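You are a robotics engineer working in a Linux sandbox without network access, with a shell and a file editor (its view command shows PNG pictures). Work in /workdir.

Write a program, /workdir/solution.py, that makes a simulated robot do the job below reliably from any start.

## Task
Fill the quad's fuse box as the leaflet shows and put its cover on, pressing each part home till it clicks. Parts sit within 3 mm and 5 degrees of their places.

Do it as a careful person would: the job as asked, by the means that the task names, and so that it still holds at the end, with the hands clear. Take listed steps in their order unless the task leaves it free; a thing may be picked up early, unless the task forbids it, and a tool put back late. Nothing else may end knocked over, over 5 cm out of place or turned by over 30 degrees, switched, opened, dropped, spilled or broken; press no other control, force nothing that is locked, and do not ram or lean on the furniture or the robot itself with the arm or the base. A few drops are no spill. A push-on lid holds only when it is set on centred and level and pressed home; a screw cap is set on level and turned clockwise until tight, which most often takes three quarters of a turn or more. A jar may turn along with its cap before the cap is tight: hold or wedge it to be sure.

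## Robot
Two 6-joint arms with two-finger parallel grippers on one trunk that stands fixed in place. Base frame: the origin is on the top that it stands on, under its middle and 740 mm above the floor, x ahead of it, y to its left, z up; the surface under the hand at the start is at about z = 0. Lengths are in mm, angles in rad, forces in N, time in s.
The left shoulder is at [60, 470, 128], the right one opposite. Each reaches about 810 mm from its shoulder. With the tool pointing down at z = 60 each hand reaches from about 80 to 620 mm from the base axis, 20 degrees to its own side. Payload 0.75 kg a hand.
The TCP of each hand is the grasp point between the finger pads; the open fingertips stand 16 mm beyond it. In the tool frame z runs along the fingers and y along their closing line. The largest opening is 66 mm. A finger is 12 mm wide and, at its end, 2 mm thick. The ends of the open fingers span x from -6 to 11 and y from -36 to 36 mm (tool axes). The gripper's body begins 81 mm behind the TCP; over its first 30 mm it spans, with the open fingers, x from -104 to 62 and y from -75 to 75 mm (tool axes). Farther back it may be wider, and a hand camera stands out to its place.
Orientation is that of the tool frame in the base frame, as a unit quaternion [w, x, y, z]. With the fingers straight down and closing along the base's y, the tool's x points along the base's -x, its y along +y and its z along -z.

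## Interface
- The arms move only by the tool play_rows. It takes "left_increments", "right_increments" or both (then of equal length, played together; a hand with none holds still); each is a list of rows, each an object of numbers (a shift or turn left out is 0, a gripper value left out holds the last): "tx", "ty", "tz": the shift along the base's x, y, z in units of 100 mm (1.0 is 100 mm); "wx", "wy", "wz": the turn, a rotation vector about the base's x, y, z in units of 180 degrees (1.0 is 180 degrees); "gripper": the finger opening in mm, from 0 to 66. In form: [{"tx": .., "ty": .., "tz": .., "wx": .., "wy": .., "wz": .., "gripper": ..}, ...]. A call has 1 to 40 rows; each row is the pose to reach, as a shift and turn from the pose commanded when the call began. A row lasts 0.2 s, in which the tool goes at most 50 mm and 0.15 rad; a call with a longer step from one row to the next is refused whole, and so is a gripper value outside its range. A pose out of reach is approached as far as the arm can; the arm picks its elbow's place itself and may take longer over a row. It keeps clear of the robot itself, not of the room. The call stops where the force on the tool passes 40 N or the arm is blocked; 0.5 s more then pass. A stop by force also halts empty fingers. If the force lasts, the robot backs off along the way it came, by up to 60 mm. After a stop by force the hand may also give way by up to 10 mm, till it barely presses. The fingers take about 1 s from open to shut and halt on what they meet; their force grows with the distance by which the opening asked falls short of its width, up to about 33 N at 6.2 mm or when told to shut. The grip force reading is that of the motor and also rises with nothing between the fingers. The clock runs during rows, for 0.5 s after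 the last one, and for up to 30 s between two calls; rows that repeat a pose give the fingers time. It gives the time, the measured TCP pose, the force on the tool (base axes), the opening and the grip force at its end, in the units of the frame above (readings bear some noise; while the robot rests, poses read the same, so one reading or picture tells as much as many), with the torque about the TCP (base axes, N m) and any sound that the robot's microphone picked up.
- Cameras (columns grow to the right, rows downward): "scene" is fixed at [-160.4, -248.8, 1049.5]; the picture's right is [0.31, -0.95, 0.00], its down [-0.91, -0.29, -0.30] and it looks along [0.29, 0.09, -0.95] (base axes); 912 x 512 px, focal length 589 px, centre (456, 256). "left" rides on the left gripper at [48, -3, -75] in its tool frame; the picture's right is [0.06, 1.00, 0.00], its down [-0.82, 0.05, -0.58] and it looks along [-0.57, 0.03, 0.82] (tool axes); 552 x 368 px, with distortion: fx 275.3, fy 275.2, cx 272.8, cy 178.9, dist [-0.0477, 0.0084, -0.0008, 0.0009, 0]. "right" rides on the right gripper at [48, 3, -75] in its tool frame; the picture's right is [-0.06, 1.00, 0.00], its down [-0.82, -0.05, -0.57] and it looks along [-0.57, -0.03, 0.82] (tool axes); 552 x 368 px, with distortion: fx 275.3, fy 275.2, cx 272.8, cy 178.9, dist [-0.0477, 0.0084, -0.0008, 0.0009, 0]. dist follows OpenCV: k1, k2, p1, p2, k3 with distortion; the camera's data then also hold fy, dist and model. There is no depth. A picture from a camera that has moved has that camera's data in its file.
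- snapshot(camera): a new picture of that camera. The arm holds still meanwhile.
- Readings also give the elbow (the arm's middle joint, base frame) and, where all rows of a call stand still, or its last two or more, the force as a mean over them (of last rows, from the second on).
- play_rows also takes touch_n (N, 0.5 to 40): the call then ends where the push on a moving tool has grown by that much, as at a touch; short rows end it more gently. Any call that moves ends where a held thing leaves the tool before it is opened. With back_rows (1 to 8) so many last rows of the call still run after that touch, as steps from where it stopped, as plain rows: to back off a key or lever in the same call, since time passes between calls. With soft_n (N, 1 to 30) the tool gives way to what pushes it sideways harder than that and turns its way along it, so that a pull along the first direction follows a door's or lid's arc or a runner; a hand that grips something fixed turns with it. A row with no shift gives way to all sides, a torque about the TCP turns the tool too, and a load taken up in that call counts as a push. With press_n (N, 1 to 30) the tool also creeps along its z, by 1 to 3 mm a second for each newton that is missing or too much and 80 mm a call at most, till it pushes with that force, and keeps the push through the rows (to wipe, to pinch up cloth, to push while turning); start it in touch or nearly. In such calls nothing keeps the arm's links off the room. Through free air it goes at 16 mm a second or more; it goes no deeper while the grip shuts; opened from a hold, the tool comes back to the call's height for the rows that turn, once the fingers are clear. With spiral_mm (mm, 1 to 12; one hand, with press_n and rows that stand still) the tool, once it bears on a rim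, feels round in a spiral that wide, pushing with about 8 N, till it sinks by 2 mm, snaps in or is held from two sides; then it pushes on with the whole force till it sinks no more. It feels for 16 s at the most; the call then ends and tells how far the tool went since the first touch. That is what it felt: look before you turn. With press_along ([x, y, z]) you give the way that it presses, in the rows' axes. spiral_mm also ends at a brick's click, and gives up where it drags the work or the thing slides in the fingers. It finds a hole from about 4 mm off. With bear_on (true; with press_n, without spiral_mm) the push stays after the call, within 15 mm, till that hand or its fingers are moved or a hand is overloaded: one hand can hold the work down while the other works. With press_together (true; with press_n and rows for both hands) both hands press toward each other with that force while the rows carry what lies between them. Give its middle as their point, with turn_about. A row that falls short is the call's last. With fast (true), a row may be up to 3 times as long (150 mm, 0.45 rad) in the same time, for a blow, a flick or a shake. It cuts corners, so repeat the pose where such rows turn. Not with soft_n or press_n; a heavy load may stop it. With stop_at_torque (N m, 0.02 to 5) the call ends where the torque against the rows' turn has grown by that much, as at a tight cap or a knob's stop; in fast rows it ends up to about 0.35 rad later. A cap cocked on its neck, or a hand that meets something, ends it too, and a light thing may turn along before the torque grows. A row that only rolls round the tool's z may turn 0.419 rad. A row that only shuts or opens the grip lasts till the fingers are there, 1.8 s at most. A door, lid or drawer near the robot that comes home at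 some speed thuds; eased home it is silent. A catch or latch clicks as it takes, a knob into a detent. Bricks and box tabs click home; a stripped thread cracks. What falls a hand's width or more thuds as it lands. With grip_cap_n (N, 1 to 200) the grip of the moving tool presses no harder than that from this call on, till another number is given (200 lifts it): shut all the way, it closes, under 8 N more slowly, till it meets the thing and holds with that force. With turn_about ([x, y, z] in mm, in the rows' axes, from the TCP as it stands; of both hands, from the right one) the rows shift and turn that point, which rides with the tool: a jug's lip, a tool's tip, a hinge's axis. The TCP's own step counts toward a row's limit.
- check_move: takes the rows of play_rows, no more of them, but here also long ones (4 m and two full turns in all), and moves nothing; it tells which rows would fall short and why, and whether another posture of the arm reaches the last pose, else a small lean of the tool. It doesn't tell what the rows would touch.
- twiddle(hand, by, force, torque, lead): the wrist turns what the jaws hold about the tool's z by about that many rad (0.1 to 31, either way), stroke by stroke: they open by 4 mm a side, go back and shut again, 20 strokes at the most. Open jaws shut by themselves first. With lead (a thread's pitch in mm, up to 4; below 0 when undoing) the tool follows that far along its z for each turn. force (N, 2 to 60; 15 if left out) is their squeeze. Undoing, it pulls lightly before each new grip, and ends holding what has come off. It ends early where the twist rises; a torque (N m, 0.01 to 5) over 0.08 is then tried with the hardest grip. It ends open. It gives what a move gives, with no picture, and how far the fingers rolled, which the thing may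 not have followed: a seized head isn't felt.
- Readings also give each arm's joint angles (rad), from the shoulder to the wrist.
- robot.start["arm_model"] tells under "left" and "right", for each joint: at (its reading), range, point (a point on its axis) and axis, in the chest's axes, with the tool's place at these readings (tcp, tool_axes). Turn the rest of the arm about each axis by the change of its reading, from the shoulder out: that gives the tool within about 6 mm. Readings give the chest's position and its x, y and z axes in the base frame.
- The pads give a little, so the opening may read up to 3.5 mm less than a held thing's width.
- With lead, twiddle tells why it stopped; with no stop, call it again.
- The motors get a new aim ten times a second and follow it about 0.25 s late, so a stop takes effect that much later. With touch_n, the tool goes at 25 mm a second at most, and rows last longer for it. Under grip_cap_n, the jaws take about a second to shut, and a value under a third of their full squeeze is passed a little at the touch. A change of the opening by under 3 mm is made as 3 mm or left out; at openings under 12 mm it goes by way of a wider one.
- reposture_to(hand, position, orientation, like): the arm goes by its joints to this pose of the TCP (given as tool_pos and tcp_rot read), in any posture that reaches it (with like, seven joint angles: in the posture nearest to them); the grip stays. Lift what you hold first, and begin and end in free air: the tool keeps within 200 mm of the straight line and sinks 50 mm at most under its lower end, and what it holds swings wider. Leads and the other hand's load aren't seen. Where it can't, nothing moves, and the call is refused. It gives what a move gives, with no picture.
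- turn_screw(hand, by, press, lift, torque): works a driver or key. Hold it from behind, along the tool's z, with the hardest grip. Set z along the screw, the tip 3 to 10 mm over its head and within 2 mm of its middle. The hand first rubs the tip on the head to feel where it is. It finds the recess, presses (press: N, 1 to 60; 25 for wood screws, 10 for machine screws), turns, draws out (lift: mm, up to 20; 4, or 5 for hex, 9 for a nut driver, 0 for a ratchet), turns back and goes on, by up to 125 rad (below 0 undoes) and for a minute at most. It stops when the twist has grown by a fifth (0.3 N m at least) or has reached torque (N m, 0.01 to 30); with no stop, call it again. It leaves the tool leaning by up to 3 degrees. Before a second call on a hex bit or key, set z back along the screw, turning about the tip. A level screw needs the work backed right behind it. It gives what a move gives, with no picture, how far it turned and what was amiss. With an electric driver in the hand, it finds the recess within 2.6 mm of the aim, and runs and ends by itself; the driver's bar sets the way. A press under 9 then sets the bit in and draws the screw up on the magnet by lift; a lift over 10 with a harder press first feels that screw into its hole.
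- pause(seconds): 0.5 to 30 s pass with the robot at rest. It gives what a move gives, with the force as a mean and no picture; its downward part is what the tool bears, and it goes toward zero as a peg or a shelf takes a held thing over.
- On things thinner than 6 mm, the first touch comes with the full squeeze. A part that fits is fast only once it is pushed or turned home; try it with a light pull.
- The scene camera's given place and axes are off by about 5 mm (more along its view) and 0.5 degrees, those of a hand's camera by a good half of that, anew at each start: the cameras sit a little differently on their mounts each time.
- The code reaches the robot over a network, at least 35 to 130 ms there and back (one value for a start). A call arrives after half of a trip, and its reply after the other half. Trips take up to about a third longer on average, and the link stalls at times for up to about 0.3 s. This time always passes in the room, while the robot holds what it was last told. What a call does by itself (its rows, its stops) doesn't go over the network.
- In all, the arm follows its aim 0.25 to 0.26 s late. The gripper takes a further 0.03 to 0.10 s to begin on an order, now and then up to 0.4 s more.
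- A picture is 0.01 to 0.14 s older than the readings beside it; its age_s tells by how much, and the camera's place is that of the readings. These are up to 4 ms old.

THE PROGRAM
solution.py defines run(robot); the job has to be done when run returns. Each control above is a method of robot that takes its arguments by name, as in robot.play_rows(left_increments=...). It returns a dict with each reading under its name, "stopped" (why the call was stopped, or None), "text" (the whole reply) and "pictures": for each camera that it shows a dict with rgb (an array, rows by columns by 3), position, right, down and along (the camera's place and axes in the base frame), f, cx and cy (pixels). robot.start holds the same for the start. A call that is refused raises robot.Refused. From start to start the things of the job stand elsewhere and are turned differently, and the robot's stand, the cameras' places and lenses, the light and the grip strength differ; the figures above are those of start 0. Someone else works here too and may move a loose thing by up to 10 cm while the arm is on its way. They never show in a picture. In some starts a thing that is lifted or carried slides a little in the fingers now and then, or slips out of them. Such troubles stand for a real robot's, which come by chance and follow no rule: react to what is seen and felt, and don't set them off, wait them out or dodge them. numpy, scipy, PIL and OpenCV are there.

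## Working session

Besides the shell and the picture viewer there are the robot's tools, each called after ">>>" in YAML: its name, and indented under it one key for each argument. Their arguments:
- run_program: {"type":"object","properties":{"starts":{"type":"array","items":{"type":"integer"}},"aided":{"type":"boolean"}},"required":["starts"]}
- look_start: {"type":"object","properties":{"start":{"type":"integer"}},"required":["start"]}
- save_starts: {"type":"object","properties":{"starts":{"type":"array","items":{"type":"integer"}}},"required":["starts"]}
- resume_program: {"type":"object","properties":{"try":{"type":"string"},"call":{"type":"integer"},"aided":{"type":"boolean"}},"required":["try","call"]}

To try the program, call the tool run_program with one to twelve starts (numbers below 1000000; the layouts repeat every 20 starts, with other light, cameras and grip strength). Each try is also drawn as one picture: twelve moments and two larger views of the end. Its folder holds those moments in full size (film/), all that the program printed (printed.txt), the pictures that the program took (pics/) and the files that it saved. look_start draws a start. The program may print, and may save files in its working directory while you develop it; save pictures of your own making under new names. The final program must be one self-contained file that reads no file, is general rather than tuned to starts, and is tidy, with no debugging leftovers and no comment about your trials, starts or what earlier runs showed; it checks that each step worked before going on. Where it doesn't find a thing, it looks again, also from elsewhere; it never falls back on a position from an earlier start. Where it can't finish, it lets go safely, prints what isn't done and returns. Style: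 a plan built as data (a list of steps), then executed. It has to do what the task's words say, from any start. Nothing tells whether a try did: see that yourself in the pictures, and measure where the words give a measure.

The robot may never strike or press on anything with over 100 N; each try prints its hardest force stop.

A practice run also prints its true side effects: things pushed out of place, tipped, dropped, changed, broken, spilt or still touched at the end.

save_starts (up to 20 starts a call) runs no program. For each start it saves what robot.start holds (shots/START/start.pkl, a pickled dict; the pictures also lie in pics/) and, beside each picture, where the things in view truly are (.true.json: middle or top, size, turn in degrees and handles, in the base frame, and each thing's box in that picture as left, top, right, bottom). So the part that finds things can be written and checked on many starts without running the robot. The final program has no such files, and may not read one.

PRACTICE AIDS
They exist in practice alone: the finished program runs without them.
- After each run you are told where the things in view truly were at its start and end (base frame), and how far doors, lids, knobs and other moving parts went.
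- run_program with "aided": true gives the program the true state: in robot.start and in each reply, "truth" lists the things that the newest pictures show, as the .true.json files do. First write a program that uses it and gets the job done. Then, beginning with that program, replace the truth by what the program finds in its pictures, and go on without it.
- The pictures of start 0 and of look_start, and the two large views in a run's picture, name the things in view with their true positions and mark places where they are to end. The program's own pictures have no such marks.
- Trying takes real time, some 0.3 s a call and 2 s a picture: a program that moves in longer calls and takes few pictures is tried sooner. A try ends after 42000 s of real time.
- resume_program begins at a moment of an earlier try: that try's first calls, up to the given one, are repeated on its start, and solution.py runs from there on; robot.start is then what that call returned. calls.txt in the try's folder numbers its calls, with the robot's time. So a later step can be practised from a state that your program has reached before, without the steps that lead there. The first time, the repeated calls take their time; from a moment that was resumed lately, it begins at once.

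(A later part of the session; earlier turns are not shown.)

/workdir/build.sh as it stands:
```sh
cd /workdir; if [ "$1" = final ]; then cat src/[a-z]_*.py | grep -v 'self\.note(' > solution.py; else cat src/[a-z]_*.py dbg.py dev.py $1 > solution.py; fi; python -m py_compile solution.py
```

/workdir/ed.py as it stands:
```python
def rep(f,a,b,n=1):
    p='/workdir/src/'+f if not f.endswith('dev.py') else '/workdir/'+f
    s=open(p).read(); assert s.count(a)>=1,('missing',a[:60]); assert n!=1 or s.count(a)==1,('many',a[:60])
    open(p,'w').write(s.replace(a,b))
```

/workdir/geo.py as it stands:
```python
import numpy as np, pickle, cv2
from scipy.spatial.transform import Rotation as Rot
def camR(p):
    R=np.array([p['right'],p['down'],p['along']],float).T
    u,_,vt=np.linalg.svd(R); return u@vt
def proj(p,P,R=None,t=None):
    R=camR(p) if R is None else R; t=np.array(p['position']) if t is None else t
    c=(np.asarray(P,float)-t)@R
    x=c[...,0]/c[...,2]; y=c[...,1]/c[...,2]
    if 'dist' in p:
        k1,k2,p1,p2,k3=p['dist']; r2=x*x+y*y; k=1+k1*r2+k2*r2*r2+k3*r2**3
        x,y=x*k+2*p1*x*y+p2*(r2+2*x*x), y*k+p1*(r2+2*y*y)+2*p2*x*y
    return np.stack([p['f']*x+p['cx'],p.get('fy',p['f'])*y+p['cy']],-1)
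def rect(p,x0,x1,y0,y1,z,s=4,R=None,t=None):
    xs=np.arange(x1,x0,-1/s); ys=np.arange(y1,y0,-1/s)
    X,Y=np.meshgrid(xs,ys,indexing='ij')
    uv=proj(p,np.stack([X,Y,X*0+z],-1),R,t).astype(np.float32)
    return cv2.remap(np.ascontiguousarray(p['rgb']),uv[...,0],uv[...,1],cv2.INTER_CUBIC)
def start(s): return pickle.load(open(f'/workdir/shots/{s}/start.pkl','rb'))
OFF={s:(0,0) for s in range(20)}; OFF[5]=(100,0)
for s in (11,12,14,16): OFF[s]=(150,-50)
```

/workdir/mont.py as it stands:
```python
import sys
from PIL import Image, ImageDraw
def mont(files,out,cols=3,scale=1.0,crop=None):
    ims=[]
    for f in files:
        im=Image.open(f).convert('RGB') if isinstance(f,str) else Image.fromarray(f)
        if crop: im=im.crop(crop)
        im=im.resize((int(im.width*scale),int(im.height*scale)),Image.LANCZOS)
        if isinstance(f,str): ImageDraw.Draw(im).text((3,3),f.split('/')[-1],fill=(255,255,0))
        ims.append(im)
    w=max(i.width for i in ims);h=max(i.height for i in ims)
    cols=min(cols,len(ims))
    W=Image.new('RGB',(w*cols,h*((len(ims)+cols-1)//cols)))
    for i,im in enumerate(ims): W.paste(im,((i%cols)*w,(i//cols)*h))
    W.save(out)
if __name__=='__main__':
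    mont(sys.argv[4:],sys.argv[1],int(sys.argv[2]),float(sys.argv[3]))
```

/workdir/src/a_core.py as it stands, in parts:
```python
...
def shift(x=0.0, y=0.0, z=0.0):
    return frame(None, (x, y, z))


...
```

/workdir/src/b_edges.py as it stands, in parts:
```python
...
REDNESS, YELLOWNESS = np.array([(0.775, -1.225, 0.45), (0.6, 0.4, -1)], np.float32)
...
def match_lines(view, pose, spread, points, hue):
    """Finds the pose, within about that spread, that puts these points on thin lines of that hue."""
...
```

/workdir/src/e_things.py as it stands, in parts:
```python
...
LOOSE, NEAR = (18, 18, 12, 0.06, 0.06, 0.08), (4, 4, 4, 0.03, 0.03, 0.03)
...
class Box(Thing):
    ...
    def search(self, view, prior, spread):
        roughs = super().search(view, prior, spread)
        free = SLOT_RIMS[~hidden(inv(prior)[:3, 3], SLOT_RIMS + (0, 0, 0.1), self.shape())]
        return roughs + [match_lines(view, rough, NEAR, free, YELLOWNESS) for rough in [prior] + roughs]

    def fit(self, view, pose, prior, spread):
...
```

```bash
cd /workdir && cat data.py | head -40; sh build.sh && time python s21.py 2>&1 | tail -50
```

```text
import pickle,glob,time,sys
for f in sorted(glob.glob('/workdir/src/[a-z]_*.py')): exec(compile(open(f).read(),f,'exec'))
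exec(open('/workdir/dbg.py').read())
from geo import OFF
from mont import mont
def load(run):
    """views of a run's log, in order"""
    start,log=pickle.load(open(f'/workdir/runs/{run}/log.pkl','rb'))
    tips={}
    for side in ('left','right'):
        v=View(start['pictures'][side]); tool=inv(v.pose)@reading_pose(start,side)
        P,s=find_fingers(v,tool@TIP,start[side+'_opening']); tips[side]=inv(tool)@P
    last=start; out=[]
    for i,(n,k,r) in enumerate(log):
        if n=='snapshot':
            side=k['camera']; v=View(r['pictures'][side]); v.side=side; v.truth=r.get('truth'); v.call=i
            if side=='scene': v.mask=np.zeros((v.height,v.width),np.float32)
            else:
                v.tool=inv(v.pose)@reading_pose(last,side); v.opening=last[side+'_opening']; v.tips=tips[side]; v.mask=finger_mask(v,v.tool@tips[side],v.opening); v.reply=last
            out.append(v)
        elif 'left_tool_pos' in r: last=r
    return out
817
  start [ 0.  0. -0.  0.  0.  0.] fit [ 1.3 -0.3 -0.1 -0.1 -0.3 -0.1] 2.48 0.93 0.89 pen 0.01
  start [ 3.8  1.1 -0.6 -0.1 -0.5  0.7] fit [ 3.9  0.  -0.8  0.1 -0.2  1. ] 2.01 0.79 0.88 pen 0.04
  start [ 1.4  1.1 -2.5  0.5 -0.1 -0.4] fit [ 1.3 -0.3 -0.1 -0.1 -0.3 -0.1] 2.48 0.93 0.89 pen 0.01
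  start [ 1.3  0.9 -2.3  0.5 -0.3 -0.2] fit [ 1.3 -0.3 -0.1 -0.1 -0.3 -0.1] 2.48 0.93 0.89 pen 0.01
  start [-3. -0. -0.  0.  0.  0.] fit [-3.2 -0.3 -0.2 -0.1  0.8  0. ] 1.84 0.71 0.8 pen 0.03
  start [-1.5  0.  -0.   0.   0.   0. ] fit [-1.4  0.2 -1.3  0.4 -0.3  0. ] 1.82 0.65 0.84 pen 0.01
  start [ 1.5 -0.  -0.   0.   0.   0. ] fit [ 1.3 -0.3 -0.1 -0.1 -0.3 -0.1] 2.48 0.93 0.89 pen 0.01
  start [ 3.  0. -0.  0.  0.  0.] fit [ 1.3 -0.3 -0.1 -0.1 -0.3 -0.1] 2.48 0.93 0.89 pen 0.01
819
  start [-0.  0. -0.  0.  0.  0.] fit [ 1.6  0.2 -0.6  0.1 -0.  -0.2] 2.41 0.88 0.86 pen 0.04
  start [ 3.6  1.9 -1.  -0.  -0.3  0.8] fit [ 4.1  0.6 -0.9  0.2 -0.1  1. ] 1.95 0.76 0.86 pen 0.18
  start [-0.  0. -0.  0.  0.  0.] fit [ 1.6  0.2 -0.6  0.1 -0.  -0.2] 2.41 0.88 0.86 pen 0.04
  start [ 3.6  1.9 -1.  -0.  -0.3  0.8] fit [ 4.1  0.6 -0.9  0.2 -0.1  1. ] 1.95 0.76 0.86 pen 0.18
  start [-3.  0. -0.  0.  0.  0.] fit [-3.3 -0.2 -0.1 -0.   0.5 -0.8] -0.67 0.58 0.77 pen 0.14
  start [-1.5  0.  -0.   0.   0.   0. ] fit [-2.2  0.  -0.3  0.  -0.7 -0.7] 1.77 0.63 0.8 pen 0.1
  start [ 1.5  0.  -0.   0.   0.   0. ] fit [ 1.7  0.3 -0.8  0.2  0.1 -0.1] 2.43 0.9 0.87 pen 0.04
  start [ 3.  0. -0.  0.  0.  0.] fit [ 1.7  0.3 -0.8  0.2  0.1 -0.1] 2.43 0.9 0.87 pen 0.04
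821
  start [0. 0. 0. 0. 0. 0.] fit [-0.6 -0.   0.1  0.  -0.8  0.1] 1.93 0.62 0.81 pen 0.07
  start [ 4.6  2.3 -1.3  0.2 -0.5  1. ] fit [ 5.   1.4 -0.9  0.2 -0.4  1.5] 2.04 0.69 0.86 pen 0.35
  start [0. 0. 0. 0. 0. 0.] fit [-0.6 -0.   0.1  0.  -0.8  0.1] 1.93 0.62 0.81 pen 0.07
  start [ 4.6  2.3 -1.3  0.2 -0.5  1. ] fit [ 5.   1.4 -0.9  0.2 -0.4  1.5] 2.04 0.69 0.86 pen 0.35
  start [-3.  0.  0.  0.  0.  0.] fit [-2.8  0.   0.   0.1 -0.5  0.3] 1.85 0.61 0.73 pen 0.12
  start [-1.5  0.  -0.   0.   0.   0. ] fit [-1.9 -0.4  0.3  0.   0.3 -0.6] 1.93 0.64 0.79 pen 0.06
  start [1.5 0.  0.  0.  0.  0. ] fit [ 2.9  0.4 -0.5  0.2  0.   0.6] 2.25 0.9 0.85 pen 0.09
  start [3. 0. 0. 0. 0. 0.] fit [ 3.   0.4 -0.5  0.3  0.   0.6] 2.25 0.9 0.86 pen 0.09
865
  start [ 0.  0. -0.  0.  0.  0.] fit [ 0.   0.7 -0.5  0.2 -0.   0.3] 1.75 0.6 0.82 pen 0.02
  start [ 4.5  1.7 -0.8  0.1 -0.3  0.9] fit [ 4.4  0.9 -0.4  0.2 -0.   0.9] 1.93 0.73 0.87 pen 0.19
  start [ 0.  0. -0.  0.  0.  0.] fit [ 0.   0.7 -0.5  0.2 -0.   0.3] 1.75 0.6 0.82 pen 0.02
  start [ 4.5  1.7 -0.8  0.1 -0.3  0.9] fit [ 4.4  0.9 -0.4  0.2 -0.   0.9] 1.93 0.73 0.87 pen 0.19
  start [-3.  0. -0.  0.  0.  0.] fit [-3.5  0.4 -0.1  0.1  0.  -0.3] 1.68 0.61 0.74 pen 0.11
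  start [-1.5  0.  -0.   0.   0.   0. ] fit [-1.7  0.4 -0.   0.1 -0.4 -0.6] 1.79 0.65 0.8 pen 0.06
  start [ 1.5  0.  -0.   0.   0.   0. ] fit [ 2.   0.5 -0.3  0.2  0.2 -0.2] 2.42 0.89 0.86 pen 0.06
  start [ 3.  0. -0.  0.  0.  0.] fit [ 2.   0.5 -0.3  0.2  0.2 -0.2] 2.43 0.89 0.87 pen 0.06
real	0m45.701s
user	0m54.047s
sys	0m0.380s
```

```bash
cd /workdir && cat src/c_shapes.py
```

```text
# ---------------------------------------------------------------- the things' shapes

WOOD, TAN, STEEL, BLACK = (145, 122, 92), (168, 125, 72), (120, 115, 106), (66, 63, 61)
BRASS, PAPER, GLASS = (150, 122, 68), (215, 205, 190), (127, 123, 115)
GREY, GOLD = (151, 149, 150), (135, 102, 40)
COLOURS = {"red": (184, 60, 57), "yellow": (232, 190, 60), "blue": (77, 105, 173),
           "orange": (245, 135, 65), "green": (78, 157, 85), "white": (240, 228, 205)}


def bench(x, y, z, colour=WOOD):
    return [block(x, y, (z - 0.1, z), colour, PAINT)]


# The box's frame lies in the middle of its top, with the label row on its -x side.
FUSE_WAYS = {"red": 71.0, "yellow": 53.0, "blue": 35.0, "orange": 17.0, "green": -1.0}
RELAY_WAYS = (-29.0, -63.0)
LEDGE, PLATE, BOX_HEIGHT, RACK_HEIGHT, COVER_HEIGHT = 18.0, 30.0, 33.0, 19.0, 46.5
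RELAY_PINS = ((-7.95, 0, 4.6, 2.05), (0, 8.4, 4.6, 2.05), (0, -8.4, 4.6, 2.05), (8.55, 0, 2.05, 4.6))
SLOTS = np.array([(x, y, 5.4, 2.05) for y in FUSE_WAYS.values() for x in (-8.5, 8.5)]
                 + [(x, y + dy, a, b) for y in RELAY_WAYS for x, dy, a, b in RELAY_PINS])
SLOT_RIMS = np.concatenate([ring(a - 0.5, b - 0.5, 0, (2, 2), 0, x)[0] + (0, y, 0) for x, y, a, b in SLOTS])
BOX = ([block(22, 84, (-LEDGE, 0), BLACK, "foot"), block(24.8, 86.5, (-PLATE, -LEDGE), BLACK, "top side"),
        block((-47, 45.4), 107.4, (-BOX_HEIGHT, -PLATE), STEEL, PAINT)] + bench(62, 115, -BOX_HEIGHT)
       + [block((-41.7, -28), (y - 8, y + 8), (-PLATE, 0.1 - PLATE), COLOURS[name], "foot")
          for name, y in FUSE_WAYS.items()]
       + [block((-39.8, -29.9), (y - 15.5, y + 15.5), (-PLATE, 0.1 - PLATE), PAPER, "foot") for y in RELAY_WAYS]
       + [block((x - a + rim, x + a - rim), (y - b + rim, y + b - rim), (0, 0.01 + rim / 100), colour, PAINT)
          for x, y, a, b in SLOTS for rim, colour in ((0, BRASS), (1.05, (45, 35, 20)))])


# A part's frame lies in the middle of its body's underside, so that it meets the way's when home.
def fuse(colour):
    return [block(14.55, 4.4, (18.9, 21.4), colour, "foot side"), block(14.4, 3.35, (0, 18.9), colour, "top")]


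BLADES = [block((x - 4, x + 4), 0.4, (-12.7, 0), STEEL, "top") for x in (-8.5, 8.5)]
RELAY = [block(14, 14, (2.4, 25), GREY, "foot", 1.3), block(14, 14, (0, 2.4), BLACK, PAINT),
         block((-12.5, -8.9), 11.1, (25, 25.1), PAPER, PAINT)]
# The relay's white stripe and both borders of its black base, each with its lighter side to the right.
RELAY_LINES = join(ring(1.8, 11.1, 25, (2, 0.5), 0.9, -10.7),
                   *[line_points(np.array([-x * side, 14 * side, z]), np.array([x * side, 14 * side, z]), 2)
                     for side in (-1, 1) for x, z in ((12, 2.4), (-12, 0))])
# The ways in which a dropped relay rests, with the height of its frame; on its side its pins point along y.
Rest = namedtuple("Rest", "blocks height standing")
ON_PINS = Rest(RELAY + bench(36, 36, -11), 11, True)
ON_RACK = Rest(RELAY + bench(24, 40, -11, TAN), 11 + RACK_HEIGHT, True)
ON_HEAD = Rest([block(14, 14, (0, 22.6), GREY, "top", 1.3), block(14, 14, (22.6, 25), BLACK, "foot side")]
               + [block((x - 1.2, x + 1.2), (y - 1.2, y + 1.2), (25, 36), GOLD, PAINT) for x, y, _, _ in RELAY_PINS]
               + bench(27, 27, 0), 0, False)
ON_SIDE = Rest([block(14, (-12.5, 10.1), (0, 28), GREY, "", 1.3), block(14, (10.1, 12.5), (0, 28), BLACK, PAINT),
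                block(10, (12.5, 23.5), (8, 20), GOLD, PAINT)] + bench(27, 27, 0), 0, False)


def seated(body):
    """A part among others in the box: its top is lit and its sides lie in the shade."""
    low, high, colour, _, radius = body[0]
    dark = tuple(0.35 * np.array(colour) + 0.65 * np.array(BLACK))
    return [Block(low * (1, 1, 0), high, dark, "foot side", radius),
            Block(np.r_[low[:2], high[2]], high + (0, 0, 0.01), colour, PAINT)] + body[2:]


FUSE_RACK = [block(24, 116, (-RACK_HEIGHT, 0), TAN, "foot side")] + bench(48, 128, -RACK_HEIGHT)
RELAY_RACK = [block(24, 51, (-RACK_HEIGHT, 0), TAN, "foot side")] + bench(42, 66, -RACK_HEIGHT)
FUSE_PLACES, RELAY_PLACES = (-100, -60, -20, 20, 60, 100), (-29, 29)
COVER = [block(25, 87, (0, COVER_HEIGHT), GLASS)]
CROWN, RIM = ring(25, 87, COVER_HEIGHT), ring(25.3, 88, 2)

# The middle between the fingertips' ends, in the tool's frame.
TIP = shift(3.65, 0, 16.2)
DOWN = frame(np.diag([-1.0, 1.0, -1.0]))


def finger_outline(side, opening):
    """Tip corners and a far point on each long edge of a finger, in the frame of the tips."""
    points = np.array([(11.05, 14.7, -30.2), (4.95, 1.9, 0), (4.95, -0.1, 0), (-4.95, -0.1, 0), (-15.75, 2.9, -30.2)])
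    points[:, 1] = side * (points[:, 1] + opening / 2)
    return points


def finger_mask(view, tips, opening, grow=3):
    mask = np.zeros((view.height, view.width), np.float32)
    for side in (-1, 1):
        outer, a, b, c, inner = finger_outline(side, opening)
        line = np.array([a + 1.6 * (outer - a), outer, (a + outer) / 2, a, b, c, inner, c + 1.8 * (inner - c)])
        pixels = view.project(tips, line)
        edge = 0 if side < 0 else view.width
        corners = np.r_[pixels, [(pixels[-1, 0], view.height), (edge, view.height), (edge, pixels[0, 1])]]
        cv2.fillPoly(mask, [np.round(corners).astype(np.int32)], 1.0)
    return cv2.dilate(mask, np.ones((2 * grow + 1, 2 * grow + 1), np.uint8))


def find_fingers(view, guess, opening):
    """The frame of the fingertips as this camera sees it, and how well it fits."""
    lines, signs = [], []
    for side in (-1, 1):
        outer, a, b, c, inner = finger_outline(side, opening)
        for start, end, sign in ((b, c, 1), (a, outer, -1), (c, inner, 1)):
            lines.append(line_points(start, start + 0.9 * (end - start), 2.0, 1.2))
            signs += [sign * side] * len(lines[-1][0])
    edges = join(*lines)
    outward = 2 * edge_frames(view, guess, *edges)[2] * np.array(signs)[:, None]
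    light = np.log(cv2.GaussianBlur(view.rgb.mean(2), (0, 0), 1.2) + 10)
    offsets = grid_of((11, 0.8), (8, 0.8), (13, 1))
    pixels = view.project(guess, edges[0] + offsets[:, None])
    score = np.minimum(sample(light, pixels + outward) - sample(light, pixels - outward), 0.5).sum(1)
    pose = guess @ shift(*offsets[score.argmax()])
    for reach in (4, 2):
        marks = edge_marks(view, pose, edges, reach, floor=2.5)
        pose, misfit = fit_pose(view, pose, marks, guess, [6, 6, 6, 0.003, 0.003, 0.003], reach / 3)
    return pose, support(marks, misfit, 0.7)


def slot_marks(view, pose, reach, blocks):
    """Finds the brass rim of each free slot near the place where the box's pose puts it."""
    light = view.rgb[..., 0] * 0.7 + view.rgb[..., 1] * 0.3
    eye, found = inv(pose)[:3, 3], []

    def window(half):
        return np.stack(np.meshgrid(np.arange(-half[0], half[0] + 0.1, 0.5),
                                    np.arange(-half[1], half[1] + 0.1, 0.5)), -1)

    def patch(local, size, soft):
        return np.prod(special.erf((size - local) / soft) + special.erf((size + local) / soft), -1) / 4

    for x, y, a, b in SLOTS:
        corners = np.array([(x + i * (a + 0.8), y + j * (b + 0.8), 0) for i in (-1, 0, 1) for j in (-1, 1)])
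        if hidden(eye, corners, blocks).any() or sample(view.mask, view.project(pose, corners)).max() > 0.5:
            continue
        centre, along_x, along_y = view.project(pose, [(x, y, 0), (x + 1, y, 0), (x, y + 1, 0)])
        stretch = np.c_[along_x - centre, along_y - centre]
        half = np.ceil(np.abs(stretch) @ [a + 1.3, b + 1.3] + 1).astype(int)
        if not view.inside(np.array([centre - half, centre + half])).all() or abs(np.linalg.det(stretch)) < 0.3:
            continue
        back = np.linalg.inv(stretch)
        local, soft, size = window(half) @ back.T, 1.06 * np.linalg.norm(back, axis=1), np.array([a, b])
        template = (patch(local, size, soft) - 1.65 * patch(local, size - 1.05, soft)).astype(np.float32)
        score = cv2.matchTemplate(sample(light, centre + window(half + reach)), template, cv2.TM_CCOEFF_NORMED)
        i, j = np.add(np.unravel_index(score[1:-1, 1:-1].argmax(), np.subtract(score.shape, 2)), 1)
        top = np.array([j + vertex(*score[i, j - 1:j + 2]), i + vertex(*score[i - 1:i + 2, j])])
        found.append((x, y, 0, *(centre + top / 2 - reach), 6 * score[i, j] ** 4 * (score[i, j] > 0.6)))
    found = np.repeat(np.array(found).reshape(-1, 6), 2, 0)
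    return found[:, :3], found[:, 3:5], np.tile(np.eye(2), (len(found) // 2, 1)), found[:, 5]


def track(view, pose, prior, spread, blocks, slots=False):
    """Fits a shape's edges to a picture, from a pose that is a few pixels off. Gives their support too."""
    for reach in (5, 3, 2):
        marks = edge_marks(view, pose, block_edges(view, pose, blocks, 2.2), reach)
        if slots:
            marks = join(marks, slot_marks(view, pose, reach, blocks))
        pose, misfit = fit_pose(view, pose, marks, prior, spread, reach / 3)
    return pose, support(marks, misfit)


def track_part(view, pose, prior, spread, blocks):
    """Fits a fuse or a relay in the fingers; a relay's own markings count double, as no background spoils them."""
    for reach in (5, 3, 2):
        marks = edge_marks(view, pose, block_edges(view, pose, blocks, 2.2), reach)
        if blocks[0] is RELAY[0]:
            shown = ~hidden(inv(pose)[:3, 3], RELAY_LINES[0], blocks)
            lines = edge_marks(view, pose, [column[shown] for column in RELAY_LINES], reach, 8, "rise")
            marks = join(marks, lines, lines)
        pose, misfit = fit_pose(view, pose, marks, prior, spread, reach / 3)
    return pose, closeness(marks, misfit)


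def tint(view, colour):
    """For each pixel, from 0 to 1, how well it has the hue of that strong colour."""
    seen, wanted = tones(view.rgb)[..., 1:] @ (1, 1j), tones(colour)[1:] @ (1, 1j)
    ratio = seen / wanted
    return (np.clip((ratio.real - 0.4) / 0.35, 0, 1) * np.exp(-(np.angle(ratio) / 0.45) ** 4)).astype(np.float32)


def outlined(view, pose, blocks, tinted):
    """How well, up to 1, a shape's outline has its own colour just inside and another just outside."""
    here, _, normal, _ = edge_frames(view, pose, *block_edges(view, pose, blocks, 1.5))
    sides = here + np.array([-2.5, 2.5])[:, None, None] * normal
    inward = np.diff(sample(shade(view, pose, blocks, 0), sides), axis=0)[0]
    keep = (np.abs(inward) > 0.8) & (sample(view.mask, sides).max(0) < 0.5)
    return float((inward * np.diff(sample(tinted, sides), axis=0)[0])[keep].sum() / max(keep.sum(), 1))


def find_held(view, prior, tips, body, extras):
    """Finds a fuse or relay that may have slid, or tipped about the pads. Gives the fit's merit too."""
    narrow, wide = (0.5, 1.5, 1.5, 0.04, 0.005, 0.005), (1, 6, 6, 0.12, 0.012, 0.012)
    tinted = None if body is RELAY else tint(view, body[0].colour)
    pad = place(inv(prior) @ tips, (0, 0, -7))

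    def fit(start, spread):
        pose, merit = track_part(view, start, prior, spread, body + extras)
        if tinted is not None:
            merit = (merit + outlined(view, pose, body, tinted)) / 2
        return merit + 0.04 * (spread is narrow) - 0.25 * abs(untwist(inv(prior) @ pose)[3]), merit, pose

    fits = [fit(prior, narrow)]
    for reach, enough in ((1, 0.78), (2, 0.64), (3, 0.55)):
        if max(one[1] for one in fits) < enough:
            offsets = grid_of((2 * reach, 2), (3 * reach, 3), (7 * reach, 7))
            for y, z, degrees in offsets[np.abs(offsets / (2, 3, 7)).max(1) == reach]:
                fits.append(fit(prior @ shift(*(pad + (0, y, z))) @ turn("x", degrees) @ shift(*-pad), wide))
    return max(fits, key=lambda one: one[0])[:0:-1]


def striped(view, pose, plain_at=(-5, 10.7)):
    """Whether the relay's white stripe, which marks its key, stands out from these other places on its top."""
    spots = grid_of((1, 1), (8, 1), (0, 1)) + np.array([[(x, 0, 25)] for x in (-10.7, *plain_at)])
    stripe, *others = np.median(sample(view.rgb, view.project(pose, spots)), (1, 2))
    return stripe > 1.15 * max(others) and min(others) > max(max(others) / 1.2, np.median(view.rgb[view.mask < 0.5]) / 2)


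def fit_stray(view, pose, prior, spread, rest):
    """Fits a dropped relay, all of which has to show. Gives the merit too, which is above zero for a true fit."""
    pose, share = track(view, pose, prior, spread, rest.blocks)
    pixels = view.project(pose, block_edges(view, pose, rest.blocks, 2)[0])
    shown = view.inside(pixels) & (sample(view.mask, pixels) < 0.5)
    if shown.sum() <= 0.8 * len(shown) or rest.standing and not striped(view, pose):
        return pose, -1.0
    grey = np.clip(beside(tones(view.rgb), view.wood)[..., 2] / -0.12, 0, 1)
    merit = share + 2 * fitness(view, pose, rest.blocks) + 0.5 * outlined(view, pose, rest.blocks[:2], grey)
    if rest.standing:
        pose = track_part(view, pose, prior, spread, RELAY)[0]
    return pose, merit - (2.3 if rest is ON_SIDE else 2.15)


def find_strays(view):
    """What may be dropped relays in a picture, best first: the merit, the way of resting and the pose of each."""
    view, found, spread = view.against(bench_tones(view)), [], (6, 6, 10, 0.05, 0.05, 0.3)
    rays = view.rays(np.stack(np.meshgrid(np.arange(view.width), np.arange(view.height)), -1)) @ view.pose[:3, :3].T
    view = view.without((np.hypot(rays[..., 0], rays[..., 1]) > -1.5 * rays[..., 2]).astype(np.float32))
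    for rest, turns in ((ON_SIDE, 360), (ON_HEAD, 90), (ON_PINS, 90), (ON_RACK, 180)):
        for pose in sweep(view, rest.blocks, rest.height, range(0, turns, 18), 5):
            rough = match(view, pose, rest.blocks, spread, (4, 2, 1.2))[0]
            starts = [rough @ turn("z", degrees) for degrees in QUARTERS]
            pose, merit = max((fit_stray(view, start, start, spread, rest) for start in starts), key=lambda fit: fit[1])
            if merit > -0.1:
                found.append((merit, rest, pose))
    return sorted(found, key=lambda one: -one[0])


def glare(view):
    """A mask of the spots where the clear cover mirrors a lamp."""
    light = view.rgb.min(2)
    return cv2.dilate((light > max(205, 1.7 * np.median(light))).astype(np.float32), np.ones((9, 9), np.uint8))


def match_rim(view, pose, spread):
    """Poses within about that spread that put the cover's red rim on thin red lines; the rim leaves its roll open."""
    best = match_lines(view, pose, spread, RIM[0], REDNESS)
    return [best @ turn("y", degrees) for degrees in (0, -2, 2, -4, 4, -6, 6)]


def track_cover(view, pose, prior, spread, rim=True):
    """Fits the cover by its top's edges and its rim; the support is that of the worse of the two."""
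    view = view.without(glare(view))
    for reach in (5, 4, 2.5):
        sets = [edge_marks(view, pose, CROWN, reach, 1.8)] + [edge_marks(view, pose, RIM, reach, 0.6, "red")] * rim
        pose, misfit = fit_pose(view, pose, join(*sets), prior, spread, reach / 3)
    return pose, min(map(support, sets, np.split(misfit, [len(sets[0][0])])))


def find_held_cover(view, prior):
    """Finds the cover in the fingers, where it may have slid down. Gives the fit's merit too."""
    pose, merit = track_cover(view, prior, prior, (0.5, 1.5, 1.5, 0.04, 0.005, 0.005))
    fits, wide = [(merit + 0.04, pose)], (2, 6, 6, 0.12, 0.04, 0.012)
    for slide in (0, 7, 14):
        if slide == 0 or max(one[0] for one in fits) < 0.9:
            starts = match_rim(view, prior @ shift(z=-slide), wide)
            fits += [track_cover(view, start, prior, wide)[::-1] for start in starts]
    return max(fits, key=lambda one: one[0])[::-1]


def through_cover(view, pose):
    """The picture of what lies under the cover, with its haze taken out."""
    clear = view.without(np.maximum(glare(view), 1 - shade(view, pose, [block(20, 84, (46, COVER_HEIGHT), None)], 0)))
    haze = np.median(view.rgb[clear.mask < 0.5], 0) if clear.mask.min() < 0.5 else 0
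    clear.rgb = np.clip((view.rgb - haze) * 2.5 + 0.8 * haze, 0, 255).astype(np.float32)
    return clear


def read_colours(view, pose):
    """Tells which fuse stands at each place of the rack, and how far the worst is from its colour."""
    spots = grid_of((9, 1.5), (2, 1), (0, 1)) + np.array([(0, y, 21.4) for y in FUSE_PLACES])[:, None]
    pixels = view.project(pose, spots)
    if not view.inside(pixels).all() or sample(view.mask, pixels).max() > 0.5:
        return None, np.inf
    seen, known = tones(np.median(sample(view.rgb, pixels), 1)), tones(list(COLOURS.values()))
    cost = (((seen - seen.mean(0))[:, None] - (known - known.mean(0))) ** 2).sum(2)
    places, names = optimize.linear_sum_assignment(cost)
    return {FUSE_PLACES[i]: list(COLOURS)[j] for i, j in zip(places, names)}, np.sqrt(cost[places, names].max())


def shade(view, pose, blocks, grow=2):
    """A mask of what these blocks cover."""
    mask = np.zeros((view.height, view.width), np.float32)
    for low, high, *_ in blocks:
        pixels = view.project(pose, list(itertools.product(*zip(low, high))))
        cv2.fillConvexPoly(mask, cv2.convexHull(np.round(pixels).astype(np.int32)), 1.0)
    return cv2.dilate(mask, np.ones((2 * grow + 1, 2 * grow + 1), np.uint8))
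```

```bash
cd /workdir && cat > /tmp/e.py <<'EOF'
from ed import rep
rep('e_things.py', """        return roughs + [match_lines(view, rough, NEAR, free, YELLOWNESS) for rough in [prior] + roughs]
""", """        return (roughs + [match_lines(view, rough, NEAR, free, YELLOWNESS) for rough in [prior] + roughs]
                + [prior @ shift(x=x) for x in (-2, 2)])
""")
EOF
PYTHONPATH=. python /tmp/e.py && sh build.sh && cat dev.py && cat fin.py && ls runs | tail -3
```

```text
NOTES=[]
def _truth(job,hand,part):
    key=part.colour or part.name.split()[-1]
    tr=[t for t in hand.reply.get('truth',[]) or [] if key in t['name']]
    return sorted(tr,key=lambda t:np.linalg.norm(t['centre']-hand.pose[:3,3]))[:1]
def _note(self,tag,*a):
    n=len(self.robot.log); P=lambda *x: print(n,' '.join(' '.join(map(str,x)).split()),file=LOG,flush=True)
    if tag=='see':
        thing,view,pose,merit,wide,prior=a
        sl=slot_marks(view,pose,2,thing.shape())[3] if isinstance(thing,Box) else np.zeros(0)
        P(f'see {thing.name} m {merit:.2f} w {wide[0]} sl {(sl>0).sum()//2}/{len(sl)//2}',pd(inv(prior)@pose).round(1))
        draw(view,[(pose,CROWN),(pose,RIM)] if thing.name=='cover' else [(pose,thing.shape())],f'd{n:03d}_see')
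        NOTES.append((n,tag,thing.name,view.pose@pose,view.pose@prior,merit,list(thing.parts),len(thing.blocks)==1,self.held))
    elif tag=='feel':
        part,view,pose,share,hand,still=a
        P(f'feel {part.name} s {share:.2f} {"S"*int(still)}',pd(self.grasp@inv(hand.mount)@pose).round(1),hand.opening)
        draw(view,[(pose,CROWN),(pose,RIM)] if part.name=='cover' else [(pose,part.body+part.kind.extras)],f'd{n:03d}_feel')
        NOTES.append((n,tag,part.name,inv(hand.mount)@pose,self.held,share,self.grasp,hand.mount,np.packbits(view.mask>.5)))
    elif tag=='shifted':
        view,pose,share,change=a; P(f'shifted s {share:.2f}',change[:3].round(1),np.degrees(change[3:]).round(1)); draw(view,[(pose,CROWN)],f'd{n:03d}_shift')
    elif tag=='strays':
        view,strays=a; tr=[(t['centre'],t['tilt'],t['yaw']) for t in self.hand.reply.get('truth',[]) or [] if 'relay' in t['name']]
        P('strays',view.pose[:3,3].round(),[('S' if s.rest is ON_SIDE else 'H' if s.rest is ON_HEAD else 'P' if s.rest is ON_PINS else 'R',*s.guess[:3,3].round().astype(int).tolist(),round(heading(s.guess)),round(tilt(s.guess))) for s in strays[:4]],tr)
        draw(view,[(inv(view.pose)@s.guess,s.blocks) for s in strays[:3]],f'd{n:03d}_strays')
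    elif tag=='survey':
        thing,station,hits,number=a; P('survey',thing.name,station[0] and station[0].side,station[1],[(round(h[0]+.55,2),*h[2][:2,3].round().astype(int).tolist()) for h in hits if h[1]==number])
    elif tag in('colours','fault'):
        P(tag,*a)
        if tag=='fault': print(n,'FAULT',str(a[0])[:100])
    else:
        hand,part=a[:2]; Q=inv(self.seat(part))@hand.pose@self.held; off,h=self.offset(part)
        P(tag,*([a[2].round(1)] if len(a)>2 else []),off.round(1),'h',h.round(1),pd(Q)[3:].round(1),hand.force.round(0),hand.reply.get('heard') or '',*[(t['centre'],t['tilt'],t['yaw']) for t in _truth(self,hand,part)],(hand.reply['stopped'] or '')[-90:])
        NOTES.append((n,tag,part.name,off,h,pd(Q),hand.force,hand.reply.get('heard')))
Job.note=_note
_play=Hand.play
def _play2(self,commands,grip=None,slack=None):
    try: _play(self,commands,grip,slack)
    finally:
        r=self.reply; n=len(self.robot.log)
        if 'out of reach' in r['text']: print(n,'SHORT',[l for l in r['text'].split('\n') if 'out of reach' in l][0][55:],file=LOG)
        if r.get('heard') not in (None,'snap'): print(n,'HEARD',r['heard'])
        NOTES.append((n,'play',self.side,self.lag,self.pose,self.joints,self.touching,r['stopped']))
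Hand.play=_play2
_run=run
def run(robot):
    global LOG
    LOG=open('notes.txt','w'); robot=Rec(robot)
    try: _run(robot); robot.snapshot(camera='scene')
    finally: import resource; print('MB',resource.getrusage(0).ru_maxrss//1024,end=' '); robot.save(); pickle.dump(NOTES,open('notes.pkl','wb')); print('cpu',round(os.times()[0]))
import pickle,sys,glob,numpy as np
for d in sorted(glob.glob(f'runs/{sys.argv[1]}_*')):
    start,log=pickle.load(open(d+'/log.pkl','rb')); last={}
    for n,k,r in log:
        for t in r.get('truth') or []:
            key=t['name'].split()[0]
            if key=='cube': key+=str(int(round((t['centre'][1]+(50 if t['centre'][0]>240 else 0)+129)/34))) if t['centre'][2]<45 and t['centre'][1]>-230 else 'x'
            last[key]=t
    print(d[5:],' '.join(f"{k[:3]}{t['tilt']}" for k,t in last.items() if k not in('white','fuse','flashlight','cubex')))
032_start1051
032_start1054
032_start1056
```

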